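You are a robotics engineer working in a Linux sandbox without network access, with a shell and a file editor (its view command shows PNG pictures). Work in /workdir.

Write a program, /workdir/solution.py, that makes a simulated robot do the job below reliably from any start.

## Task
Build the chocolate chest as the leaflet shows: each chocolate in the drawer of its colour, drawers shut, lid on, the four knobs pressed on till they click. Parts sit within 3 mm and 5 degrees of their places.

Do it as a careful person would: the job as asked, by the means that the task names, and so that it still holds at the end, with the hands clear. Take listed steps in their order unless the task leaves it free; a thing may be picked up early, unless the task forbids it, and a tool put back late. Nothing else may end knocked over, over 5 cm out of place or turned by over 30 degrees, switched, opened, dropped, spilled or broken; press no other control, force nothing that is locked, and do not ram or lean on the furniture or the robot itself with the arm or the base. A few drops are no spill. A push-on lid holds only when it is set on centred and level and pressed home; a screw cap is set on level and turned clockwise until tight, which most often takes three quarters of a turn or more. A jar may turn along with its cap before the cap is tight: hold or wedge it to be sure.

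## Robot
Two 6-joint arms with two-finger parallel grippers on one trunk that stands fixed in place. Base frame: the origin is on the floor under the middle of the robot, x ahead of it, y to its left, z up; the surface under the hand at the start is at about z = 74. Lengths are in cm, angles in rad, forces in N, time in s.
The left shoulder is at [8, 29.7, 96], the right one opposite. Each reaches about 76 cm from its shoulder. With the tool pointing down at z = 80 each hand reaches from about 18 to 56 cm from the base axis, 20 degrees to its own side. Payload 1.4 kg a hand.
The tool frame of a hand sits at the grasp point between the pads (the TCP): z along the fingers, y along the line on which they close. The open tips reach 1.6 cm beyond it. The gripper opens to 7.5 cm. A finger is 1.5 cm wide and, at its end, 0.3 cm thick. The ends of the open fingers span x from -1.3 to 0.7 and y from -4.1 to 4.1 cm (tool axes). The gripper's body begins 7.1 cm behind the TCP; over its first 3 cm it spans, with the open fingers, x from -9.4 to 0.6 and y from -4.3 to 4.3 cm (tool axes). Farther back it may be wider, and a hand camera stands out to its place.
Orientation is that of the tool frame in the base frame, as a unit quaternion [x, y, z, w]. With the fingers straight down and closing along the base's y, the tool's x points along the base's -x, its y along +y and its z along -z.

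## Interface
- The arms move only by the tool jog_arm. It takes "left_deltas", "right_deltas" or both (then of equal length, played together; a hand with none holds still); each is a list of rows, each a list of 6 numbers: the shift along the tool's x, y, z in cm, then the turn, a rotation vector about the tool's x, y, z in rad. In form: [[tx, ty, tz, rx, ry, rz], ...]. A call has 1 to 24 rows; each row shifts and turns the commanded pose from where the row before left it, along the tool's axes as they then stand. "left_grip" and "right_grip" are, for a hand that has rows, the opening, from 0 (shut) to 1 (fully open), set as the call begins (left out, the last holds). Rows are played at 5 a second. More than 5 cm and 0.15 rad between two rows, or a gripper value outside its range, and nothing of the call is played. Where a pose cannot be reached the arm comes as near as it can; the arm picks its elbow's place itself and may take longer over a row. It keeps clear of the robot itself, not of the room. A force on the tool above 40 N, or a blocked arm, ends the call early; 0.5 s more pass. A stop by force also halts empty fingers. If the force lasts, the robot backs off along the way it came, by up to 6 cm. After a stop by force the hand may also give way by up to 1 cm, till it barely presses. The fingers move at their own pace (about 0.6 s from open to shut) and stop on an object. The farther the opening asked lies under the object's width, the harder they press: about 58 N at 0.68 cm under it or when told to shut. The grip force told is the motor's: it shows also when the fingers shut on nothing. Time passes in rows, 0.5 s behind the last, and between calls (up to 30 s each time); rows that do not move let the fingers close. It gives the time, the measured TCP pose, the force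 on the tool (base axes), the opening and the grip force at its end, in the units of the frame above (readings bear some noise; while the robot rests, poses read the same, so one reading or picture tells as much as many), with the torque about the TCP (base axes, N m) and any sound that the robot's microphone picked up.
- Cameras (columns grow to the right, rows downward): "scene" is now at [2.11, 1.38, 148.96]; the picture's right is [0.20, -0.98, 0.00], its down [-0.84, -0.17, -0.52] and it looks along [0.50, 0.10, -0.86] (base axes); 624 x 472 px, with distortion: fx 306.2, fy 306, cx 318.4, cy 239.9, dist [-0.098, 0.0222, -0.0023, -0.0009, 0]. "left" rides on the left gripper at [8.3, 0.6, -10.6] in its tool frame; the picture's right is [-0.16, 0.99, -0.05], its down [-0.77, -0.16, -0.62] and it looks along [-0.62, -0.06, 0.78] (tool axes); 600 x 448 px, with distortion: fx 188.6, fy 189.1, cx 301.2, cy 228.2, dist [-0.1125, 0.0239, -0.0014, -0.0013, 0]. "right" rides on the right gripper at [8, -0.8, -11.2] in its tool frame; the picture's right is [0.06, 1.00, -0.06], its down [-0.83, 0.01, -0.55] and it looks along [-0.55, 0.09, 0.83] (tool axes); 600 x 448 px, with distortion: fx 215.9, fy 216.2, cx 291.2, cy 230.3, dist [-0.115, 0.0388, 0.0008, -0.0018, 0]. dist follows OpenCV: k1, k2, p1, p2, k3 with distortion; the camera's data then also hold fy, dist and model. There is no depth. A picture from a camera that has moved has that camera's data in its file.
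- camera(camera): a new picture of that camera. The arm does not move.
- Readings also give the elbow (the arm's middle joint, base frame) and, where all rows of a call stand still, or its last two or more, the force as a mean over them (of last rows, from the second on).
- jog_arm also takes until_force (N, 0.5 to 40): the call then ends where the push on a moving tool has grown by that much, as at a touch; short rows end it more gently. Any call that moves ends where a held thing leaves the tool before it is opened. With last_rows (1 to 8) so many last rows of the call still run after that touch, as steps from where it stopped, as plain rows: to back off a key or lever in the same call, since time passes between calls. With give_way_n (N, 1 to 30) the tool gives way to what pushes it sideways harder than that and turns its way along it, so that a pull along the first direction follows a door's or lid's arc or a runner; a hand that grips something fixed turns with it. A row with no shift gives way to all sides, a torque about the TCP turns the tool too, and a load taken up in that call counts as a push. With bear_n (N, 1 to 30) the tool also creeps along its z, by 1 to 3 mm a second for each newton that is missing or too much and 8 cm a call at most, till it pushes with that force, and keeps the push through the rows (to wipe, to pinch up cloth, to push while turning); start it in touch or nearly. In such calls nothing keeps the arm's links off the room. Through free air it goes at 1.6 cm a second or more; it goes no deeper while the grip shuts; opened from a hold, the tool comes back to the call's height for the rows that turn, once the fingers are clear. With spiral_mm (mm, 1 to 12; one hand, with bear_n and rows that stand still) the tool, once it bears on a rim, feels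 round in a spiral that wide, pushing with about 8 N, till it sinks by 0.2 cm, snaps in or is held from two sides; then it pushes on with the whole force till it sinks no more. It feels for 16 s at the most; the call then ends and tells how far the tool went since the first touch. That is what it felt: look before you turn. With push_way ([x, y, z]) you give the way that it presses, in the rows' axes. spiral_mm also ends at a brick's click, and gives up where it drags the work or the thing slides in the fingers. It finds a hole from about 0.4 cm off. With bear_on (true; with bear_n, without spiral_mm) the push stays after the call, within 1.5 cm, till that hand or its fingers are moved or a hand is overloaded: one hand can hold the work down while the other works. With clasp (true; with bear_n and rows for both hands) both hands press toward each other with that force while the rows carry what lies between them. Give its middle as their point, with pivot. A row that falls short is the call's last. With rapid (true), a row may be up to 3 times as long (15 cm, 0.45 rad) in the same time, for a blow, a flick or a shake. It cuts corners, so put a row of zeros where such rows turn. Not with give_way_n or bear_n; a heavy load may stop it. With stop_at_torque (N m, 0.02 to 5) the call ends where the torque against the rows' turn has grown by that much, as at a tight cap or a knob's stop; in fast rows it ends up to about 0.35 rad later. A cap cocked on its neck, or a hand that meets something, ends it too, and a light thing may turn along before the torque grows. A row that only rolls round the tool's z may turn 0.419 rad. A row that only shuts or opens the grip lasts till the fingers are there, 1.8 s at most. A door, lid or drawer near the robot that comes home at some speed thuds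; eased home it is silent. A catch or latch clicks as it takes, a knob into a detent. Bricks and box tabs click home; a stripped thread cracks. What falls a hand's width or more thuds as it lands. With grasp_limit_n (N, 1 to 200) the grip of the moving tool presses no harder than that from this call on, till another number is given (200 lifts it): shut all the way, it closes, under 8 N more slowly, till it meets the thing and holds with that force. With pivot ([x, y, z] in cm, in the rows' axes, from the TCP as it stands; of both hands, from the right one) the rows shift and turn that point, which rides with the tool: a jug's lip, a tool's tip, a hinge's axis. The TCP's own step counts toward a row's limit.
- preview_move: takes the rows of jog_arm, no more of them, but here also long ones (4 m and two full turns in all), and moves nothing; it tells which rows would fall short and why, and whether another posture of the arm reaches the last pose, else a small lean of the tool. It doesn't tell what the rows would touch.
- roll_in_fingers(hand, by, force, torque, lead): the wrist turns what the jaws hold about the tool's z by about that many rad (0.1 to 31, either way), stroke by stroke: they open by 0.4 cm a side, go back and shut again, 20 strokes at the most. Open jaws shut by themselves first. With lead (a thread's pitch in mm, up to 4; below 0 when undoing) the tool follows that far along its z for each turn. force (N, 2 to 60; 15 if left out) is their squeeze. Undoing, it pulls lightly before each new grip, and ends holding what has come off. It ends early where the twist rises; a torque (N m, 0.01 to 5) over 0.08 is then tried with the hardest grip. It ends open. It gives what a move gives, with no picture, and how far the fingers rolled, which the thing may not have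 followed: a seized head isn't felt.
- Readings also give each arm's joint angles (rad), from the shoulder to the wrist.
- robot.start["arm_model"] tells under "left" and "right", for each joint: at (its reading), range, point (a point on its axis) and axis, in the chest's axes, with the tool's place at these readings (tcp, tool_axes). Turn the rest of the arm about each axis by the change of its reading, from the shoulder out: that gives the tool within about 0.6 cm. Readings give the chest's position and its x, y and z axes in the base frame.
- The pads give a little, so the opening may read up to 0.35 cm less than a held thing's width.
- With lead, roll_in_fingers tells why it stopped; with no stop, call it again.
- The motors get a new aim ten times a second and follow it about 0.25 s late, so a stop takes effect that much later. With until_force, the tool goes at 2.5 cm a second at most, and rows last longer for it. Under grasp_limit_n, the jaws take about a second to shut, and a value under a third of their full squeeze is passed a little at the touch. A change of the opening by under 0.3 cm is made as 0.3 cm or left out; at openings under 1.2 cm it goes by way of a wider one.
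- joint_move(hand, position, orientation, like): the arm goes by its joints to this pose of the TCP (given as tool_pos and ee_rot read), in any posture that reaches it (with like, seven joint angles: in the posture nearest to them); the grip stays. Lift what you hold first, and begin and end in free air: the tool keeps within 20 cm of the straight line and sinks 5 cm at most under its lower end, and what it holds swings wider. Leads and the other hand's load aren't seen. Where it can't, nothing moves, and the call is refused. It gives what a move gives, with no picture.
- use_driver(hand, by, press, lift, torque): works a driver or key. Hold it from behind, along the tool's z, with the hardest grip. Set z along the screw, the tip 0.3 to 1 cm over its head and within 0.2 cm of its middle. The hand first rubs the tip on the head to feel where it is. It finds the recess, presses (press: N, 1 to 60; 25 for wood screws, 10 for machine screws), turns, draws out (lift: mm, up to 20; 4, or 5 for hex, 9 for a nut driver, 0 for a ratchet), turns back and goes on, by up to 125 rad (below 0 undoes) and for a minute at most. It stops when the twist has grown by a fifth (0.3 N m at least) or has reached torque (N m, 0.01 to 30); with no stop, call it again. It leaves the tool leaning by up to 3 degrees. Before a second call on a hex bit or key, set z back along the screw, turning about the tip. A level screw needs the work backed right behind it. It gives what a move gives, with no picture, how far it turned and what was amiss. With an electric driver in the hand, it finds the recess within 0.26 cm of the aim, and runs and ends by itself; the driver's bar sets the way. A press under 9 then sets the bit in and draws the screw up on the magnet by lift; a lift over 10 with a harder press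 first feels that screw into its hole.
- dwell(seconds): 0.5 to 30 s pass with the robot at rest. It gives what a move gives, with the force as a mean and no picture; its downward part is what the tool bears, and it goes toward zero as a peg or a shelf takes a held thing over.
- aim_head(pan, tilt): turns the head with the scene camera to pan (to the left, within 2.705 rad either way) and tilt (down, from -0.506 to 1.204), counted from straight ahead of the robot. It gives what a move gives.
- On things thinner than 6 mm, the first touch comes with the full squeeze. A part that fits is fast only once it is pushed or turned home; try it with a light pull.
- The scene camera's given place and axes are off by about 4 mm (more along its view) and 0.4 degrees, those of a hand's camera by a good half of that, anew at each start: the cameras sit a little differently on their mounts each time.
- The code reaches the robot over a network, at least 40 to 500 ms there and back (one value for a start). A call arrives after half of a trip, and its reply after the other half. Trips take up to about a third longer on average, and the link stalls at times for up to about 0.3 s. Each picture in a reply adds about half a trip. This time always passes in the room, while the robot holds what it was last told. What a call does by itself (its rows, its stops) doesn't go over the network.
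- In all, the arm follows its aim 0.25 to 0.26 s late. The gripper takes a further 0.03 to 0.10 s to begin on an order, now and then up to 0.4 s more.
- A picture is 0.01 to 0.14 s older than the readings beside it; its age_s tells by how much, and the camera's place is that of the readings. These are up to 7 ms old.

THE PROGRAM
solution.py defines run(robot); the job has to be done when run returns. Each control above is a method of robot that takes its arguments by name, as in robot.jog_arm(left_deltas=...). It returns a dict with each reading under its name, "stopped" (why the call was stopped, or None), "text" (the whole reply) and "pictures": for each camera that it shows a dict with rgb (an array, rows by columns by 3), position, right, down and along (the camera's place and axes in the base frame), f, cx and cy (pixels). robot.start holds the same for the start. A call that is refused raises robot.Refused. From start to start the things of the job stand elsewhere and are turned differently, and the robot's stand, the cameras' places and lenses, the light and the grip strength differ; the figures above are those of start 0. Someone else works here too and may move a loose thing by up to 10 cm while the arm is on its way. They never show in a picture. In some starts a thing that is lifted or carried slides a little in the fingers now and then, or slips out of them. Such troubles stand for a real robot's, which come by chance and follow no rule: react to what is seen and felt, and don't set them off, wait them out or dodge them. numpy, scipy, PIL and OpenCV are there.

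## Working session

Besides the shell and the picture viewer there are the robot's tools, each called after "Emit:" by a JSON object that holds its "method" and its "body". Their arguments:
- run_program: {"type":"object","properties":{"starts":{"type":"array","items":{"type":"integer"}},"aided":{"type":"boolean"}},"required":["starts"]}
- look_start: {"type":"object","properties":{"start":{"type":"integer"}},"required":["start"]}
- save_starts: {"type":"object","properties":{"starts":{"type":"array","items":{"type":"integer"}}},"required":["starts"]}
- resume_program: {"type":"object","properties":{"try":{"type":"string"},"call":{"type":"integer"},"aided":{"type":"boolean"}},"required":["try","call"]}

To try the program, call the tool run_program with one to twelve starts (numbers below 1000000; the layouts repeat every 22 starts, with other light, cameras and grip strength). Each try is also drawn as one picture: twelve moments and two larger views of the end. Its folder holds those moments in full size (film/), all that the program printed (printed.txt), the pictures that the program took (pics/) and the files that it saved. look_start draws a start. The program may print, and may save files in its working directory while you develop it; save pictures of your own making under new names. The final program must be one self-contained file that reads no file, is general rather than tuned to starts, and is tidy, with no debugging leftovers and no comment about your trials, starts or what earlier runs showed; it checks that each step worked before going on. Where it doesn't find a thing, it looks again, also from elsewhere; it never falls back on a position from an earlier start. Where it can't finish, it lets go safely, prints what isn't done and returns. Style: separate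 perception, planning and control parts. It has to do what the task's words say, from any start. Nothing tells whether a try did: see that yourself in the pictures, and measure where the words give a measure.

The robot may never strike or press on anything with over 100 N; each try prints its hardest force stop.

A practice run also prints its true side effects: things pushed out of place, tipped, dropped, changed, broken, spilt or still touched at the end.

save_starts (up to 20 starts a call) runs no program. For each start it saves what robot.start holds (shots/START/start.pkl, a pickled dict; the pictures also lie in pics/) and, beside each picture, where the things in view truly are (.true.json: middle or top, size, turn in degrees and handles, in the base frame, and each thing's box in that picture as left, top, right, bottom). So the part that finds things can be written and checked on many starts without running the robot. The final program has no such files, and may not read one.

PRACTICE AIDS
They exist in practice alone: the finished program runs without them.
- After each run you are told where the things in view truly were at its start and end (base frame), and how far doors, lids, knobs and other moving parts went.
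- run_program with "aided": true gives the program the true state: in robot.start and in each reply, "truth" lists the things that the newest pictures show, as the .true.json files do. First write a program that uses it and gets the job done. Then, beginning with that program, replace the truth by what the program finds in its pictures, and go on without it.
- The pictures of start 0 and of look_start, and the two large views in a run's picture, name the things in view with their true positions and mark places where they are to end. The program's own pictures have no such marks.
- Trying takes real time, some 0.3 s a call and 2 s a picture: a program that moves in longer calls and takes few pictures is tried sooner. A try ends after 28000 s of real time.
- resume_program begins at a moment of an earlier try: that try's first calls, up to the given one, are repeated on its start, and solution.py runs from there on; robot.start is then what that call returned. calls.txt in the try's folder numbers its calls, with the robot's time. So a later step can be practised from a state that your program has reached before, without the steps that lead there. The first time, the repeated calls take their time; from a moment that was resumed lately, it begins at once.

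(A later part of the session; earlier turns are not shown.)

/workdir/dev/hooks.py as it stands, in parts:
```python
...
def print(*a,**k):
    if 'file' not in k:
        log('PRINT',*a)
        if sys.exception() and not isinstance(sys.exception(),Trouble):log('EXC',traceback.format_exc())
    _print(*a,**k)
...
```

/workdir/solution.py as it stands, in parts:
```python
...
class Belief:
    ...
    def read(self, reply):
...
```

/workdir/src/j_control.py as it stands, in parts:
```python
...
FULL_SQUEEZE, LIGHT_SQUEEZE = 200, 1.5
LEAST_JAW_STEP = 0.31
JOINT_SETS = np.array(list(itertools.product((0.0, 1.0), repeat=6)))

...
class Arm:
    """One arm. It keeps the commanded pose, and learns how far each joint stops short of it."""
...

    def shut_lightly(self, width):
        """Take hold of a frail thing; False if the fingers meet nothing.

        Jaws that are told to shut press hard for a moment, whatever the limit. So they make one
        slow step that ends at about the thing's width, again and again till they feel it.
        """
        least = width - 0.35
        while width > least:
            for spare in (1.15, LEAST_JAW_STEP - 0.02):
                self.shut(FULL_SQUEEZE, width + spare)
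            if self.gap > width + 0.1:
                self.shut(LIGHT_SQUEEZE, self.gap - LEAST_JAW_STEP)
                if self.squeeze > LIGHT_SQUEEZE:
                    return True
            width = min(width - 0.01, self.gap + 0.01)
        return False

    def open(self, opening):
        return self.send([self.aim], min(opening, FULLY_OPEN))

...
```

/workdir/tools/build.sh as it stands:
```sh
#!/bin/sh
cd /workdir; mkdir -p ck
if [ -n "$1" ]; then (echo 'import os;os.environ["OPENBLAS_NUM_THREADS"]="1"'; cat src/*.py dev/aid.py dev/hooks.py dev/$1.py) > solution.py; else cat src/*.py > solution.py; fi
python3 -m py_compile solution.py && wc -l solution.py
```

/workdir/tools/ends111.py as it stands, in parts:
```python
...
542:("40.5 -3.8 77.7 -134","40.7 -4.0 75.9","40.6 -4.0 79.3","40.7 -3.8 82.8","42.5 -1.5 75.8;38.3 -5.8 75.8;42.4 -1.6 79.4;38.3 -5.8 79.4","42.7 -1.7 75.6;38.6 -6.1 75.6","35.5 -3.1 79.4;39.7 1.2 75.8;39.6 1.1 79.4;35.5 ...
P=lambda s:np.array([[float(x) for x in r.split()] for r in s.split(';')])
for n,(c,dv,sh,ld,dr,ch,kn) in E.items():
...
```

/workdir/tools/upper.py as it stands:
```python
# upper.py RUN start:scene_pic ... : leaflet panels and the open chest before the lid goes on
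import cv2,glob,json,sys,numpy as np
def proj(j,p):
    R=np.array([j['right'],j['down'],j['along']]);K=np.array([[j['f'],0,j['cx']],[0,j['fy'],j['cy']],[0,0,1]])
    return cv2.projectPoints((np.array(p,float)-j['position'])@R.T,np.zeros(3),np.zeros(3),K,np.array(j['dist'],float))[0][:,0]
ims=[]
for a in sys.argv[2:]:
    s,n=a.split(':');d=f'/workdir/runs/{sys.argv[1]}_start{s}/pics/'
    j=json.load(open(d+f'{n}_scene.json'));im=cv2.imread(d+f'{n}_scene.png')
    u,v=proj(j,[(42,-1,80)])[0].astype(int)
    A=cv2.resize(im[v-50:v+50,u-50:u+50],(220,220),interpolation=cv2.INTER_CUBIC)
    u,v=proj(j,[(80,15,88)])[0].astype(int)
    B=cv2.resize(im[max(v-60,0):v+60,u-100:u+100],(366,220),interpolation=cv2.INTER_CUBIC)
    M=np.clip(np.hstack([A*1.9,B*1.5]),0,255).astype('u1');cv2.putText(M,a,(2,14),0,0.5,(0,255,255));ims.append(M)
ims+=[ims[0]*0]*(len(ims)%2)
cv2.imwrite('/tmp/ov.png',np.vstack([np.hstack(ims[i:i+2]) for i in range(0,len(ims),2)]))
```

```bash
cd /workdir && python3 - <<'EOF'
import re
p='src/j_control.py';s=open(p).read()
a=s.index('    def shut_lightly(self, width):');b=s.index('    def open(self, opening):')
s=s[:a]+'''    def poise_jaws(self, least):
        """Bring the jaws to just over an opening; they stop only about every millimetre."""
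        for spare in (0.04, 0.1, 0.16, 0.22):
            for opening in (least + 0.8, least + spare):
                self.shut(FULL_SQUEEZE, opening)
            if self.gap > least:
                return True
        return False

    def shut_lightly(self, width):
        """Take hold of a frail thing; False if the fingers meet nothing.

        Jaws that are told to shut press hard for a moment, whatever the limit. So they make one
        slow step that even at its longest only pinches the thing, again and again till they feel it.
        """
        free = width + 0.03
        while free > width - 0.35 and self.poise_jaws(free - SAFE_PINCH + LONGEST_JAW_STEP):
            self.shut(LIGHT_SQUEEZE, self.gap - LEAST_JAW_STEP)
            if self.squeeze > LIGHT_SQUEEZE:
                return True
            free = min(free - 0.007, self.gap)
        return False

'''+s[b:]
assert s.count('LEAST_JAW_STEP = 0.31\n')==1
s=s.replace('LEAST_JAW_STEP = 0.31\n','LEAST_JAW_STEP, LONGEST_JAW_STEP, SAFE_PINCH = 0.31, 0.42, 0.1\n')
open(p,'w').write(s)
EOF
bash tools/build.sh; diff final_111.py solution.py; grep -n -A3 "^def is_frail" solution.py; python3 - <<'EOF'
import random
exec(open('/workdir/solution.py').read())
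class Mock:
    poise_jaws=Arm.poise_jaws;shut_lightly=Arm.shut_lightly
    def __init__(s,w,strides):s.w=w;s.gap=5;s.squeeze=0;s.n=0;s.ph=random.random()*.12;s.strides=strides
    def shut(s,lim,o):
        s.n+=1
        if lim>100:s.gap=round((o-s.ph)/.12)*.12+s.ph
        else:
            s.gap-=random.choice(s.strides)
            if random.random()<.4:s.ph+=.035
        s.squeeze=max(0,(s.w+.02-s.gap)*42)
for strides in ((.28,.315,.385,.385,.42),(.28,.315)):
  for w in (2.83,2.6,0):
    R=[]
    for _ in range(2000):
        m=Mock(w,strides);ok=m.shut_lightly(2.81);R.append((ok,m.n,m.squeeze))
    R=np.array(R);print(strides,w,'caught',R[:,0].mean(),'calls',R[:,1].mean().round(1),R[:,1].max(),'force',np.percentile(R[:,2],(5,50,95,100)).round(1))
EOF
md5sum solution.py; cp solution.py final_123.py
```

```text
3351 solution.py
2221c2221
< LEAST_JAW_STEP = 0.31
---
> LEAST_JAW_STEP, LONGEST_JAW_STEP, SAFE_PINCH = 0.31, 0.42, 0.1
2394a2395,2403
>     def poise_jaws(self, least):
>         """Bring the jaws to just over an opening; they stop only about every millimetre."""
>         for spare in (0.04, 0.1, 0.16, 0.22):
>             for opening in (least + 0.8, least + spare):
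>                 self.shut(FULL_SQUEEZE, opening)
>             if self.gap > least:
>                 return True
>         return False
> 
2399c2408
<         slow step that ends at about the thing's width, again and again till they feel it.
---
>         slow step that even at its longest only pinches the thing, again and again till they feel it.
2401,2409c2410,2415
<         least = width - 0.35
<         while width > least:
<             for spare in (1.15, LEAST_JAW_STEP - 0.02):
<                 self.shut(FULL_SQUEEZE, width + spare)
<             if self.gap > width + 0.1:
<                 self.shut(LIGHT_SQUEEZE, self.gap - LEAST_JAW_STEP)
<                 if self.squeeze > LIGHT_SQUEEZE:
<                     return True
<             width = min(width - 0.01, self.gap + 0.01)
---
>         free = width + 0.03
>         while free > width - 0.35 and self.poise_jaws(free - SAFE_PINCH + LONGEST_JAW_STEP):
>             self.shut(LIGHT_SQUEEZE, self.gap - LEAST_JAW_STEP)
>             if self.squeeze > LIGHT_SQUEEZE:
>                 return True
>             free = min(free - 0.007, self.gap)
2694:def is_frail(part, grasp):
2695-    """Chocolate keeps a dent, and card buckles between its edges."""
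2696-    return part.kind == "chocolate" or grasp.style in ("ends", "edges") and part.kind != "knob"
2697-
(0.28, 0.315, 0.385, 0.385, 0.42) 2.83 caught 1.0 calls 11.2 48.0 force [1.7 3.  5.  6.8]
(0.28, 0.315, 0.385, 0.385, 0.42) 2.6 caught 1.0 calls 53.9 109.0 force [1.6 2.9 5.  7. ]
(0.28, 0.315, 0.385, 0.385, 0.42) 0 caught 0.0 calls 75.2 138 force [0. 0. 0. 0.]
(0.28, 0.315) 2.83 caught 1.0 calls 41.1 80.0 force [1.6 2.4 4.  5.8]
(0.28, 0.315) 2.6 caught 0.9985 calls 150.5 197.0 force [1.6 2.3 4.2 6.2]
(0.28, 0.315) 0 caught 0.0 calls 183.4 203 force [0. 0. 0. 0.]
7efc93df4c86224528c7fac43054ab1d  solution.py
```

Emit:
{"method": "run_program", "body": {"starts": [543,544,545,546,547,548,549,550,551,552]}}

```text
start 543: the program ran to its end; ended at 1922 s after 1022 calls; force stops 0; side effects: none; picture: runs/123_start543/film.png
truly, at the start (base frame, cm): chest carcass middle [44.9, 6.1, 78.5], turned 135.0 degrees; gold divider middle [66.3, 35.9, 76.4], turned -15.0 degrees; white shelf insert middle [39.0, 29.5, 76.0], turned -161.0 degrees; gold bow lid middle [36.7, -31.0, 75.7], turned 134.0 degrees; green paper drawer middle [48.7, 18.8, 75.7], turned 72.0 degrees; green foil chocolate middle [64.4, -2.6, 75.3], turned 23.0 degrees; purple paper drawer middle [59.3, 11.3, 75.7], turned -98.0 degrees; purple foil chocolate middle [46.7, -16.2, 75.3], turned -10.0 degrees; red paper drawer middle [52.4, 26.6, 75.7], turned 77.0 degrees; red foil chocolate middle [38.8, -22.9, 75.3], turned 109.0 degrees; blue paper drawer middle [60.8, 25.2, 75.7], turned -115.0 degrees; blue foil chocolate middle [43.6, -22.3, 75.3], turned -178.0 degrees; gold drawer knob middle [37.2, -4.6, 75.1], turned -76.0 degrees; gold drawer knob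 middle [44.6, -7.9, 75.1], turned 42.0 degrees; gold drawer knob middle [60.4, 1.3, 75.1], turned -138.0 degrees; gold drawer knob middle [56.7, -7.7, 75.1], turned 18.0 degrees
truly, at the end (base frame, cm): chest carcass middle [44.3, 5.3, 78.5], turned -120.0 degrees; gold divider middle [44.5, 5.2, 76.6], turned -121.0 degrees; white shelf insert middle [44.6, 5.1, 80.1], turned -120.0 degrees; gold bow lid middle [44.4, 5.3, 83.4], turned 60.0 degrees; green paper drawer middle [45.7, 7.9, 76.5], turned -120.0 degrees; green foil chocolate middle [45.8, 7.9, 76.3], turned 10.0 degrees; purple paper drawer middle [42.7, 2.8, 76.5], turned -120.0 degrees; purple foil chocolate middle [42.8, 2.7, 76.3], turned 13.0 degrees; red paper drawer middle [45.7, 8.0, 80.1], turned -121.0 degrees; blue paper drawer middle [42.7, 2.8, 80.1], turned -120.0 degrees; gold drawer knob middle [39.4, 4.7, 76.5], turned 60.0 degrees; gold drawer knob middle [42.4, 9.8, 76.5], turned -120.0 degrees; gold drawer knob middle [42.4, 9.9, 80.1], turned -121.0 degrees; gold drawer knob middle [39.4, 4.8, 80.1], turned -120.0 degrees
The chest is built.

start 544: the program ran to its end; ended at 1742 s after 1033 calls; force stops 0; side effects: none; picture: runs/123_start544/film.png
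truly, at the start (base frame, cm): chest carcass middle [59.5, -4.2, 78.9], turned 121.0 degrees; gold divider middle [57.9, 37.5, 76.8], turned -1.0 degrees; white shelf insert middle [30.0, -32.6, 76.3], turned -98.0 degrees; gold bow lid middle [37.5, 35.8, 76.0], turned -153.0 degrees; blue paper drawer middle [46.6, 24.0, 76.1], turned -77.0 degrees; blue foil chocolate middle [33.5, 8.9, 75.6], turned -146.0 degrees; green paper drawer middle [59.8, 18.4, 76.1], turned -85.0 degrees; green foil chocolate middle [51.4, -22.3, 75.6], turned -55.0 degrees; purple paper drawer middle [65.6, 9.8, 76.1], turned -99.0 degrees; purple foil chocolate middle [47.8, -10.1, 75.6], turned -148.0 degrees; red paper drawer middle [44.4, 9.7, 76.1], turned -95.0 degrees; red foil chocolate middle [40.6, 1.7, 75.6], turned 81.0 degrees; gold drawer knob middle [42.2, -30.8, 75.4], turned 98.0 degrees; gold drawer knob middle [52.5, -18.3, 75.4], turned -129.0 degrees; gold drawer knob middle [40.4, 15.4, 75.4], turned 177.0 degrees; gold drawer knob middle [63.0, -22.3, 75.4], turned -25.0 degrees
truly, at the end (base frame, cm): chest carcass middle [40.9, -3.0, 78.9], turned -132.0 degrees; gold divider middle [41.1, -3.2, 77.0], turned -131.0 degrees; white shelf insert middle [41.0, -3.2, 80.6], turned -131.0 degrees; gold bow lid middle [41.0, -3.1, 84.2], turned -132.0 degrees; blue paper drawer middle [42.8, -0.6, 76.9], turned -132.0 degrees; blue foil chocolate middle [43.0, -0.9, 76.7], turned 33.0 degrees; green paper drawer middle [38.7, -5.2, 76.9], turned -132.0 degrees; green foil chocolate middle [38.9, -5.6, 76.7], turned -38.0 degrees; purple paper drawer middle [42.8, -0.6, 80.6], turned -132.0 degrees; red paper drawer middle [38.7, -5.3, 80.6], turned -132.0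 degrees; gold drawer knob middle [35.7, -2.6, 80.6], turned 48.0 degrees; gold drawer knob middle [35.7, -2.6, 76.9], turned -132.0 degrees; gold drawer knob middle [39.8, 2.1, 80.6], turned 48.0 degrees; gold drawer knob middle [39.8, 2.1, 76.9], turned -132.0 degrees
The chest is built.

start 545: the program ran to its end; ended at 1745 s after 1125 calls; force stops 0; side effects: none; picture: runs/123_start545/film.png
truly, at the start (base frame, cm): chest carcass middle [41.7, 21.4, 77.2], turned -100.0 degrees; gold divider middle [53.8, 59.6, 75.2], turned 5.0 degrees; white shelf insert middle [28.5, 60.0, 74.8], turned 145.0 degrees; gold bow lid middle [46.2, -4.3, 74.5], turned -53.0 degrees; green paper drawer middle [54.5, 40.3, 74.5], turned -107.0 degrees; green foil chocolate middle [42.4, 7.9, 74.1], turned 39.0 degrees; blue paper drawer middle [44.3, 41.9, 74.5], turned -122.0 degrees; blue foil chocolate middle [57.9, 12.0, 74.1], turned 99.0 degrees; purple paper drawer middle [52.0, 50.3, 74.5], turned -66.0 degrees; purple foil chocolate middle [53.0, 13.5, 74.1], turned -36.0 degrees; red paper drawer middle [42.2, 50.5, 74.5], turned -60.0 degrees; red foil chocolate middle [61.8, 15.8, 74.1], turned 51.0 degrees; gold drawer knob middle [58.7, 6.7, 73.9], turned 140.0 degrees; gold drawer knob middle [61.8, 26.5, 73.9], turned -156.0 degrees; gold drawer knob middle [60.7, 22.1, 73.9], turned 38.0 degrees; gold drawer knob middle [56.2, 33.2, 73.9], turned 172.0 degrees
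truly, at the end (base frame, cm): chest carcass middle [43.1, -2.4, 77.2], turned -133.0 degrees; gold divider middle [43.3, -2.5, 75.4], turned -133.0 degrees; white shelf insert middle [43.3, -2.5, 78.7], turned 47.0 degrees; gold bow lid middle [43.3, -2.5, 82.0], turned -133.0 degrees; green paper drawer middle [44.9, 0.0, 75.3], turned -133.0 degrees; green foil chocolate middle [45.2, -0.1, 75.1], turned 59.0 degrees; blue paper drawer middle [41.0, -4.4, 75.3], turned -133.0 degrees; blue foil chocolate middle [41.3, -4.7, 75.1], turned -86.0 degrees; purple paper drawer middle [44.9, -0.2, 78.8], turned -133.0 degrees; red paper drawer middle [41.1, -4.3, 78.8], turned -133.0 degrees; gold drawer knob middle [42.2, 2.4, 78.8], turned 47.0 degrees; gold drawer knob middle [38.3, -1.8, 75.3], turned 47.0 degrees; gold drawer knob middle [42.1, 2.6, 75.3], turned -133.0 degrees; gold drawer knob middle [38.4, -1.7, 78.8], turned -133.0 degrees
Setback: the divider has slipped out.
Setback: the red drawer has slipped out.
Setback: the hand does not get to the knob.
Setback: the knob has slipped out.
The chest is built.

start 546: the program ran to its end; ended at 1877 s after 1207 calls; force stops 0; side effects: none; picture: runs/123_start546/film.png
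truly, at the start (base frame, cm): chest carcass middle [56.4, 19.1, 79.3], turned -111.0 degrees; gold divider middle [49.4, 55.2, 77.0], turned 3.0 degrees; white shelf insert middle [31.8, 56.9, 76.6], turned 154.0 degrees; gold bow lid middle [52.2, -0.7, 76.2], turned -102.0 degrees; blue paper drawer middle [30.3, 43.1, 76.3], turned -82.0 degrees; blue foil chocolate middle [19.8, -0.6, 75.8], turned -30.0 degrees; green paper drawer middle [54.6, 44.2, 76.3], turned -118.0 degrees; green foil chocolate middle [41.8, 22.7, 75.8], turned -90.0 degrees; purple paper drawer middle [30.3, 31.1, 76.3], turned 60.0 degrees; purple foil chocolate middle [31.6, 9.5, 75.8], turned -27.0 degrees; red paper drawer middle [54.8, 32.8, 76.3], turned 102.0 degrees; red foil chocolate middle [39.2, 2.1, 75.8], turned 26.0 degrees; gold drawer knob middle [40.7, 12.1, 75.5], turned 164.0 degrees; gold drawer knob middle [25.4, 8.3, 75.5], turned 146.0 degrees; gold drawer knob middle [43.5, -17.7, 75.5], turned 149.0 degrees; gold drawer knob middle [60.7, 1.7, 75.5], turned 66.0 degrees
truly, at the end (base frame, cm): chest carcass middle [41.2, -4.7, 79.3], turned -136.0 degrees; gold divider middle [41.4, -4.9, 77.3], turned -136.0 degrees; white shelf insert middle [41.4, -5.0, 81.1], turned 44.0 degrees; gold bow lid middle [41.4, -4.8, 84.9], turned 44.0 degrees; blue paper drawer middle [43.5, -2.2, 77.2], turned -136.0 degrees; blue foil chocolate middle [43.6, -2.4, 76.9], turned -164.0 degrees; green paper drawer middle [38.7, -6.9, 77.2], turned -136.0 degrees; green foil chocolate middle [38.9, -7.1, 76.9], turned -44.0 degrees; purple paper drawer middle [43.4, -2.4, 81.1], turned -136.0 degrees; red paper drawer middle [38.6, -6.9, 81.1], turned -137.0 degrees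; gold drawer knob middle [35.8, -3.8, 77.2], turned 44.0 degrees; gold drawer knob middle [40.6, 0.8, 77.2], turned 44.0 degrees; gold drawer knob middle [35.7, -3.9, 81.1], turned 43.0 degrees; gold drawer knob middle [40.4, 0.7, 81.1], turned 44.0 degrees
Setback: the knob has slipped out.
The chest is built.

start 547: the program ran to its end; ended at 1647 s after 1165 calls; force stops 0; side effects: none; picture: runs/123_start547/film.png
truly, at the start (base frame, cm): chest carcass middle [50.0, 13.1, 79.3], turned -41.0 degrees; gold divider middle [55.4, 47.4, 77.1], turned 8.0 degrees; white shelf insert middle [36.2, 50.1, 76.6], turned 56.0 degrees; gold bow lid middle [49.6, -31.3, 76.3], turned -148.0 degrees; red paper drawer middle [48.9, 40.1, 76.4], turned 94.0 degrees; red foil chocolate middle [46.2, -5.2, 75.9], turned -160.0 degrees; green paper drawer middle [49.0, 31.4, 76.4], turned -58.0 degrees; green foil chocolate middle [52.8, 0.1, 75.9], turned -1.0 degrees; blue paper drawer middle [60.4, 35.7, 76.4], turned 114.0 degrees; blue foil chocolate middle [55.7, -6.5, 75.9], turned -86.0 degrees; purple paper drawer middle [68.5, 15.4, 76.4], turned -99.0 degrees; purple foil chocolate middle [66.8, -5.6, 75.9], turned 14.0 degrees; gold drawer knob middle [35.1, 8.4, 75.7], turned 148.0 degrees; gold drawer knob middle [38.9, 15.0, 75.7], turned -27.0 degrees; gold drawer knob middle [36.9, -4.1, 75.7], turned -82.0 degrees; gold drawer knob middle [69.1, 7.8, 75.7], turned 14.0 degrees
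truly, at the end (base frame, cm): chest carcass middle [43.4, 5.2, 79.3], turned -122.0 degrees; gold divider middle [43.6, 5.1, 77.3], turned -122.0 degrees; white shelf insert middle [43.6, 5.1, 81.0], turned 58.0 degrees; gold bow lid middle [43.5, 5.2, 84.6], turned -122.0 degrees; red paper drawer middle [44.9, 8.0, 77.2], turned -121.0 degrees; red foil chocolate middle [45.0, 7.9, 77.0], turned 134.0 degrees; green paper drawer middle [41.6, 2.6, 77.2], turned -122.0 degrees; green foil chocolate middle [41.8, 2.5, 77.0], turned 73.0 degrees; blue paper drawer middle [44.9, 8.0, 81.0], turned -122.0 degrees; purple paper drawer middle [41.6, 2.7, 81.0], turned -122.0 degrees; gold drawer knob middle [41.4, 10.1, 77.2], turned 59.0 degrees; gold drawer knob middle [38.1, 4.7, 77.2], turned 58.0 degrees; gold drawer knob middle [38.1, 4.8, 81.0], turned 58.0 degrees; gold drawer knob middle [41.5, 10.2, 81.0], turned 58.0 degrees
Setback: the knob is off the middle of the pads.
The chest is built.

start 548: the program ran to its end; ended at 1556 s after 1111 calls; force stops 0; side effects: none; picture: runs/123_start548/film.png
truly, at the start (base frame, cm): chest carcass middle [32.6, 10.3, 77.8], turned -94.0 degrees; gold divider middle [59.8, 48.4, 75.8], turned -9.0 degrees; white shelf insert middle [28.1, -23.5, 75.4], turned 13.0 degrees; gold bow lid middle [37.3, 56.4, 75.1], turned 166.0 degrees; green paper drawer middle [45.5, 44.0, 75.2], turned 95.0 degrees; green foil chocolate middle [40.7, 3.1, 74.7], turned 118.0 degrees; red paper drawer middle [42.3, 31.3, 75.2], turned -98.0 degrees; red foil chocolate middle [57.9, 6.0, 74.7], turned 8.0 degrees; blue paper drawer middle [66.5, 34.9, 75.2], turned 98.0 degrees; blue foil chocolate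 middle [63.2, 15.8, 74.7], turned -144.0 degrees; purple paper drawer middle [48.0, 20.0, 75.2], turned -122.0 degrees; purple foil chocolate middle [37.5, -6.4, 74.7], turned 113.0 degrees; gold drawer knob middle [53.1, 3.5, 74.5], turned 85.0 degrees; gold drawer knob middle [62.0, 6.9, 74.5], turned -134.0 degrees; gold drawer knob middle [51.9, -20.8, 74.5], turned -48.0 degrees; gold drawer knob middle [44.8, -9.9, 74.5], turned 168.0 degrees
truly, at the end (base frame, cm): chest carcass middle [44.5, 4.7, 77.8], turned -121.0 degrees; gold divider middle [44.6, 4.6, 76.0], turned -121.0 degrees; white shelf insert middle [44.7, 4.6, 79.4], turned 59.0 degrees; gold bow lid middle [44.6, 4.7, 82.7], turned 59.0 degrees; green paper drawer middle [45.8, 7.3, 75.9], turned -120.0 degrees; green foil chocolate middle [46.0, 7.3, 75.7], turned 4.0 degrees; red paper drawer middle [42.9, 2.3, 75.9], turned -121.0 degrees; red foil chocolate middle [43.0, 2.2, 75.7], turned -16.0 degrees; blue paper drawer middle [45.8, 7.3, 79.4], turned -121.0 degrees; purple paper drawer middle [42.9, 2.4, 79.4], turned -121.0 degrees; gold drawer knob middle [39.7, 4.2, 75.9], turned 59.0 degrees; gold drawer knob middle [42.6, 9.2, 79.4], turned 59.0 degrees; gold drawer knob middle [39.7, 4.3, 79.4], turned -121.0 degrees; gold drawer knob middle [42.6, 9.2, 75.9], turned -121.0 degrees
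Setback: the red chocolate is not where it was.
The chest is built.

start 549: the program ran to its end; ended at 1392 s after 966 calls; force stops 0; side effects: none; picture: runs/123_start549/film.png
truly, at the start (base frame, cm): chest carcass middle [48.7, 11.6, 78.2], turned -117.0 degrees; gold divider middle [56.2, 46.8, 76.2], turned -4.0 degrees; white shelf insert middle [39.6, -20.1, 75.8], turned 7.0 degrees; gold bow lid middle [33.3, 41.7, 75.5], turned -116.0 degrees; green paper drawer middle [46.1, 27.4, 75.5], turned -108.0 degrees; green foil chocolate middle [40.6, 11.3, 75.1], turned 118.0 degrees; blue paper drawer middle [43.8, 34.8, 75.5], turned -79.0 degrees; blue foil chocolate middle [54.4, -15.7, 75.1], turned 165.0 degrees; purple paper drawer middle [62.6, 17.3, 75.5], turned -56.0 degrees; purple foil chocolate middle [37.5, 14.9, 75.1], turned 1.0 degrees; red paper drawer middle [35.6, 28.5, 75.5], turned -121.0 degrees; red foil chocolate middle [48.0, -12.1, 75.1], turned 115.0 degrees; gold drawer knob middle [61.4, 10.4, 74.9], turned -105.0 degrees; gold drawer knob middle [60.1, -4.8, 74.9], turned 3.0 degrees; gold drawer knob middle [63.5, 5.3, 74.9], turned -6.0 degrees; gold drawer knob middle [51.5, -6.5, 74.9], turned 81.0 degrees
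truly, at the end (base frame, cm): chest carcass middle [41.0, -4.6, 78.2], turned -134.0 degrees; gold divider middle [41.2, -4.8, 76.4], turned -134.0 degrees; white shelf insert middle [41.2, -4.8, 79.8], turned 46.0 degrees; gold bow lid middle [41.2, -4.7, 83.1], turned -134.0 degrees; green paper drawer middle [42.9, -2.5, 76.3], turned -134.0 degrees; green foil chocolate middle [43.0, -2.6, 76.1], turned 23.0 degrees; blue paper drawer middle [38.8, -6.6, 76.3], turned -134.0 degrees; blue foil chocolate middle [39.0, -6.7, 76.1], turned -170.0 degrees; purple paper drawer middle [42.9, -2.4, 79.8], turned -135.0 degrees; red paper drawer middle [38.8, -6.6, 79.8], turned -134.0 degrees; gold drawer knob middle [36.1, -4.0, 79.8], turned -134.0 degrees; gold drawer knob middle [40.2, 0.1, 76.3], turned -134.0 degrees; gold drawer knob middle [40.3, 0.3, 79.8], turned -135.0 degrees; gold drawer knob middle [36.1, -4.0, 76.3], turned 46.0 degrees
Setback: the red drawer has slipped out.
Setback: the knob has slipped out.
The chest is built.

start 550: the program ran to its end; ended at 1427 s after 1051 calls; force stops 0; side effects: none; picture: runs/123_start550/film.png
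truly, at the start (base frame, cm): chest carcass middle [50.6, 8.3, 78.6], turned 124.0 degrees; gold divider middle [64.2, 48.1, 76.4], turned -6.0 degrees; white shelf insert middle [51.2, 55.6, 75.9], turned -113.0 degrees; gold bow lid middle [52.1, -21.5, 75.6], turned 166.0 degrees; red paper drawer middle [64.4, 26.1, 75.7], turned -115.0 degrees; red foil chocolate middle [63.4, -7.0, 75.2], turned -81.0 degrees; purple paper drawer middle [51.9, 42.6, 75.7], turned 68.0 degrees; purple foil chocolate middle [58.6, 21.2, 75.2], turned -68.0 degrees; green paper drawer middle [49.4, 22.2, 75.7], turned -105.0 degrees; green foil chocolate middle [31.7, 33.2, 75.2], turned 94.0 degrees; blue paper drawer middle [66.4, 36.7, 75.7], turned 83.0 degrees; blue foil chocolate middle [63.3, 7.7, 75.2], turned 151.0 degrees; gold drawer knob middle [38.7, 13.2, 75.0], turned 74.0 degrees; gold drawer knob middle [69.9, 19.5, 75.0], turned -83.0 degrees; gold drawer knob middle [51.7, 28.5, 75.0], turned -90.0 degrees; gold drawer knob middle [31.8, -1.9, 75.0], turned -34.0 degrees
truly, at the end (base frame, cm): chest carcass middle [39.9, -4.1, 78.6], turned -134.0 degrees; gold divider middle [40.1, -4.3, 76.6], turned -135.0 degrees; white shelf insert middle [40.2, -4.2, 80.2], turned -134.0 degrees; gold bow lid middle [40.1, -4.1, 83.8], turned -134.0 degrees; red paper drawer middle [41.9, -1.7, 76.5], turned -134.0 degrees; red foil chocolate middle [42.0, -1.8, 76.3], turned 171.0 degrees; purple paper drawer middle [37.7, -6.2, 76.5], turned -134.0 degrees; purple foil chocolate middle [37.7, -6.3, 76.3], turned -23.0 degrees; green paper drawer middle [42.0, -1.7, 80.3], turned -134.0 degrees; blue paper drawer middle [37.7, -6.1, 80.3], turned -135.0 degrees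; gold drawer knob middle [39.0, 1.1, 76.5], turned 46.0 degrees; gold drawer knob middle [34.8, -3.2, 80.3], turned -135.0 degrees; gold drawer knob middle [39.0, 1.1, 80.3], turned 46.0 degrees; gold drawer knob middle [34.8, -3.3, 76.5], turned -134.0 degrees
The chest is built.

start 551: the program ran to its end; ended at 1855 s after 1158 calls; force stops 0; side effects: none; picture: runs/123_start551/film.png
truly, at the start (base frame, cm): chest carcass middle [51.9, 7.7, 78.0], turned -99.0 degrees; gold divider middle [56.3, 41.4, 75.8], turned 0.0 degrees; white shelf insert middle [46.3, 45.7, 75.3], turned -102.0 degrees; gold bow lid middle [41.7, -34.3, 75.0], turned -91.0 degrees; red paper drawer middle [56.3, 30.4, 75.1], turned -107.0 degrees; green paper drawer middle [40.0, 16.8, 75.1], turned 77.0 degrees; green foil chocolate middle [52.2, -10.9, 74.5], turned -101.0 degrees; blue paper drawer middle [63.1, 20.0, 75.1], turned 89.0 degrees; blue foil chocolate middle [65.4, -0.5, 74.5], turned -19.0 degrees; purple paper drawer middle [45.6, 28.5, 75.1], turned -121.0 degrees; purple foil chocolate middle [30.1, -11.8, 74.5], turned 102.0 degrees; gold drawer knob middle [36.7, -6.8, 74.3], turned 35.0 degrees; gold drawer knob middle [50.5, -4.8, 74.3], turned -171.0 degrees; gold drawer knob middle [60.7, -1.8, 74.3], turned 68.0 degrees; gold drawer knob middle [43.6, -6.6, 74.3], turned 152.0 degrees
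truly, at the end (base frame, cm): chest carcass middle [49.5, 2.6, 77.9], turned -111.0 degrees; white shelf insert middle [52.0, 1.6, 77.5], turned -111.0 degrees; gold bow lid middle [54.9, 0.4, 77.4], turned -112.0 degrees; red paper drawer middle [49.0, 6.4, 78.2], turned -111.0 degrees; green paper drawer middle [46.6, 0.2, 78.2], turned -108.0 degrees; blue paper drawer middle [53.3, 4.7, 77.9], turned -111.0 degrees; purple paper drawer middle [50.9, -1.5, 77.9], turned -111.0 degrees; gold drawer knob middle [46.8, 0.1, 82.4], turned 160.0 degrees; gold drawer knob middle [61.9, -22.3, 74.3], turned -78.0 degrees; gold drawer knob middle [34.5, 23.5, 74.3], turned 111.0 degrees; gold drawer knob middle [28.6, 17.7, 74.3], turned 180.0 degrees
Setback: the chest is not where it was.
Setback: the knob has slipped out.
Setback: the chest has been moved.
Setback: the chest has been moved.
Setback: the right hand does not get behind the chest.
Setback: the left hand does not get to its place.
Setback: the left hand does not get to its place.
Setback: the left hand does not get to its place.
Setback: the left hand does not get to its place.
Setback: the left hand does not get to its place.
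Stopped: too many setbacks in one step. Not done or in doubt: red drawer, knob, knob, knob.

start 552: the program ran to its end; ended at 1451 s after 1007 calls; force stops 0; side effects: none; picture: runs/123_start552/film.png
truly, at the start (base frame, cm): chest carcass middle [49.2, 29.1, 77.5], turned -82.0 degrees; gold divider middle [45.5, 62.0, 75.5], turned 13.0 degrees; white shelf insert middle [20.0, 56.0, 75.1], turned 124.0 degrees; gold bow lid middle [40.7, 4.4, 74.8], turned -176.0 degrees; blue paper drawer middle [60.0, 43.4, 74.8], turned -105.0 degrees; blue foil chocolate middle [61.0, 27.8, 74.3], turned -60.0 degrees; green paper drawer middle [40.9, 38.6, 74.8], turned 116.0 degrees; green foil chocolate middle [53.7, -16.6, 74.3], turned 156.0 degrees; purple paper drawer middle [54.7, 51.8, 74.8], turned -101.0 degrees; purple foil chocolate middle [55.0, -1.6, 74.3], turned 27.0 degrees; red paper drawer middle [34.4, 46.2, 74.8], turned 58.0 degrees; red foil chocolate middle [57.3, 13.8, 74.3], turned 149.0 degrees; gold drawer knob middle [40.0, 31.7, 74.1], turned -40.0 degrees; gold drawer knob middle [62.0, -0.7, 74.1], turned 135.0 degrees; gold drawer knob middle [58.3, 33.5, 74.1], turned 172.0 degrees; gold drawer knob middle [54.3, -11.4, 74.1], turned 109.0 degrees
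truly, at the end (base frame, cm): chest carcass middle [42.5, -1.7, 77.5], turned -132.0 degrees; gold divider middle [42.7, -1.9, 75.7], turned -132.0 degrees; white shelf insert middle [42.7, -1.9, 79.1], turned 48.0 degrees; gold bow lid middle [42.7, -1.7, 82.5], turned -132.0 degrees; blue paper drawer middle [44.4, 0.6, 75.6], turned -132.0 degrees; blue foil chocolate middle [44.6, 0.5, 75.4], turned 175.0 degrees; green paper drawer middle [40.5, -3.7, 75.6], turned -132.0 degrees; green foil chocolate middle [40.8, -4.0, 75.4], turned -176.0 degrees; purple paper drawer middle [44.4, 0.6, 79.2], turned -132.0 degrees; red paper drawer middle [40.4, -3.8, 79.2], turned -132.0 degrees; gold drawer knob middle [37.6, -1.2, 75.6], turned -132.0 degrees; gold drawer knob middle [37.6, -1.3, 79.2], turned -132.0 degrees; gold drawer knob middle [41.6, 3.1, 79.2], turned 48.0 degrees; gold drawer knob middle [41.6, 3.1, 75.6], turned 48.0 degrees
The chest is built.
```

```bash
cd /workdir && python3 - <<'EOF'
s=open('tools/ends111.py').read()
a=s.index('E={');b=s.index('P=lambda')
E='''E={
543:("44.3 5.3 78.5 -120","44.5 5.2 76.6","44.6 5.1 80.1","44.4 5.3 83.4","45.7 7.9 76.5;42.7 2.8 76.5;45.7 8.0 80.1;42.7 2.8 80.1","45.8 7.9 76.3;42.8 2.7 76.3","39.4 4.7 76.5;42.4 9.8 76.5;42.4 9.9 80.1;39.4 4.8 80.1"),
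544:("40.9 -3.0 78.9 -132","41.1 -3.2 77.0","41.0 -3.2 80.6","41.0 -3.1 84.2","42.8 -0.6 76.9;38.7 -5.2 76.9;42.8 -0.6 80.6;38.7 -5.3 80.6","43.0 -0.9 76.7;38.9 -5.6 76.7","35.7 -2.6 80.6;35.7 -2.6 76.9;39.8 2.1 80.6;39.8 2.1 76.9"),
545:("43.1 -2.4 77.2 -133","43.3 -2.5 75.4","43.3 -2.5 78.7","43.3 -2.5 82.0","44.9 0.0 75.3;41.0 -4.4 75.3;44.9 -0.2 78.8;41.1 -4.3 78.8","45.2 -0.1 75.1;41.3 -4.7 75.1","42.2 2.4 78.8;38.3 -1.8 75.3;42.1 2.6 75.3;38.4 -1.7 78.8"),
546:("41.2 -4.7 79.3 -136","41.4 -4.9 77.3","41.4 -5.0 81.1","41.4 -4.8 84.9","43.5 -2.2 77.2;38.7 -6.9 77.2;43.4 -2.4 81.1;38.6 -6.9 81.1","43.6 -2.4 76.9;38.9 -7.1 76.9","35.8 -3.8 77.2;40.6 0.8 77.2;35.7 -3.9 81.1;40.4 0.7 81.1"),
547:("43.4 5.2 79.3 -122","43.6 5.1 77.3","43.6 5.1 81.0","43.5 5.2 84.6","44.9 8.0 77.2;41.6 2.6 77.2;44.9 8.0 81.0;41.6 2.7 81.0","45.0 7.9 77.0;41.8 2.5 77.0","41.4 10.1 77.2;38.1 4.7 77.2;38.1 4.8 81.0;41.5 10.2 81.0"),
548:("44.5 4.7 77.8 -121","44.6 4.6 76.0","44.7 4.6 79.4","44.6 4.7 82.7","45.8 7.3 75.9;42.9 2.3 75.9;45.8 7.3 79.4;42.9 2.4 79.4","46.0 7.3 75.7;43.0 2.2 75.7","39.7 4.2 75.9;42.6 9.2 79.4;39.7 4.3 79.4;42.6 9.2 75.9"),
549:("41.0 -4.6 78.2 -134","41.2 -4.8 76.4","41.2 -4.8 79.8","41.2 -4.7 83.1","42.9 -2.5 76.3;38.8 -6.6 76.3;42.9 -2.4 79.8;38.8 -6.6 79.8","43.0 -2.6 76.1;39.0 -6.7 76.1","36.1 -4.0 79.8;40.2 0.1 76.3;40.3 0.3 79.8;36.1 -4.0 76.3"),
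550:("39.9 -4.1 78.6 -134","40.1 -4.3 76.6","40.2 -4.2 80.2","40.1 -4.1 83.8","41.9 -1.7 76.5;37.7 -6.2 76.5;42.0 -1.7 80.3;37.7 -6.1 80.3","42.0 -1.8 76.3;37.7 -6.3 76.3","39.0 1.1 76.5;34.8 -3.2 80.3;39.0 1.1 80.3;34.8 -3.3 76.5"),
552:("42.5 -1.7 77.5 -132","42.7 -1.9 75.7","42.7 -1.9 79.1","42.7 -1.7 82.5","44.4 0.6 75.6;40.5 -3.7 75.6;44.4 0.6 79.2;40.4 -3.8 79.2","44.6 0.5 75.4;40.8 -4.0 75.4","37.6 -1.2 75.6;37.6 -1.3 79.2;41.6 3.1 79.2;41.6 3.1 75.6")}
'''
open('tools/ends123.py','w').write(s[:a]+E+s[b:])
EOF
python3 tools/ends123.py
python3 - <<'EOF'
import glob,os
out=[]
for s in (543,544,545,546,547,548,549,550,552):
    n=sorted((int(os.path.basename(p).split('_')[0]) for p in glob.glob(f'runs/123_start{s}/pics/*_scene.png')))
    print(s,n[-11:])
    out.append(f'{s}:{n[-6]:03d}')
os.system('python3 tools/upper.py 123 '+' '.join(out))
EOF
ls runs/123_start551/pics | grep png | sort -n | awk -F_ '$1>=820 && $1<=1110' | sed 's/.png//;s/_left/L/;s/_right/R/;s/_scene/S/' | tr '\n' ' '
```

```text
543 scale 0.94 {'divider': 0.6, 'shelf': 2.1, 'lid': 1.3, 'drawers': 1.3, 'lower chocs': 1.5, 'knobs': 1.1}
544 scale 0.99 {'divider': 1.4, 'shelf': 1.2, 'lid': 1.3, 'drawers': 1.3, 'lower chocs': 2.1, 'knobs': 1.1}
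545 scale 0.91 {'divider': 0.9, 'shelf': 0.8, 'lid': 0.7, 'drawers': 2.1, 'lower chocs': 3.1, 'knobs': 3.2}
546 scale 1.05 {'divider': 1.4, 'shelf': 2.0, 'lid': 1.3, 'drawers': 1.5, 'lower chocs': 1.4, 'knobs': 1.3}
547 scale 1.01 {'divider': 0.5, 'shelf': 0.8, 'lid': 1.5, 'drawers': 1.1, 'lower chocs': 2.2, 'knobs': 0.9}
548 scale 0.93 {'divider': 0.8, 'shelf': 1.2, 'lid': 1.4, 'drawers': 1.4, 'lower chocs': 2.1, 'knobs': 1.0}
549 scale 0.93 {'divider': 1.3, 'shelf': 1.5, 'lid': 0.9, 'drawers': 1.2, 'lower chocs': 1.1, 'knobs': 1.5}
550 scale 0.99 {'divider': 1.0, 'shelf': 1.7, 'lid': 1.6, 'drawers': 1.7, 'lower chocs': 2.3, 'knobs': 2.4}
552 scale 0.94 {'divider': 1.4, 'shelf': 1.4, 'lid': 1.7, 'drawers': 1.8, 'lower chocs': 1.8, 'knobs': 1.6}
543 [519, 557, 599, 662, 707, 783, 816, 862, 922, 998, 1077]
544 [505, 565, 636, 684, 722, 767, 805, 871, 938, 1004, 1086]
545 [800, 837, 855, 944, 962, 963, 992, 1018, 1064, 1111, 1170]
546 [839, 880, 926, 979, 1028, 1072, 1088, 1089, 1124, 1191, 1257]
547 [595, 660, 742, 827, 919, 963, 1006, 1089, 1139, 1162, 1217]
548 [550, 592, 651, 737, 777, 868, 898, 963, 1012, 1091, 1161]
549 [542, 594, 647, 692, 743, 819, 858, 859, 897, 946, 1012]
550 [524, 585, 663, 717, 786, 844, 878, 936, 985, 1053, 1099]
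552 [431, 497, 570, 614, 657, 741, 774, 819, 885, 956, 1054]
836L 841L 842L 846L 852L 854L 856L 858L 861L 865L 869S 872R 874R 878R 883R 884R 889R 893R 895R 897R 899R 902R 906S 912L 914L 918L 923L 924L 928R 930R 935L 940L 945L 949L 951L 958L 966S 970R 972R 976R 981R 987R 993L 995L 997L 1002L 1007L 1008L 1013R 1015R 1020L 1023L 1028L 1030L 1032L 1034L 1043L 1048L 1051S 1052S 1056L 1059L 1067R 1070R 1076L 1079L 1084L 1092S 1093S 1096L 1099L 1102L 1104L 1108L 
```

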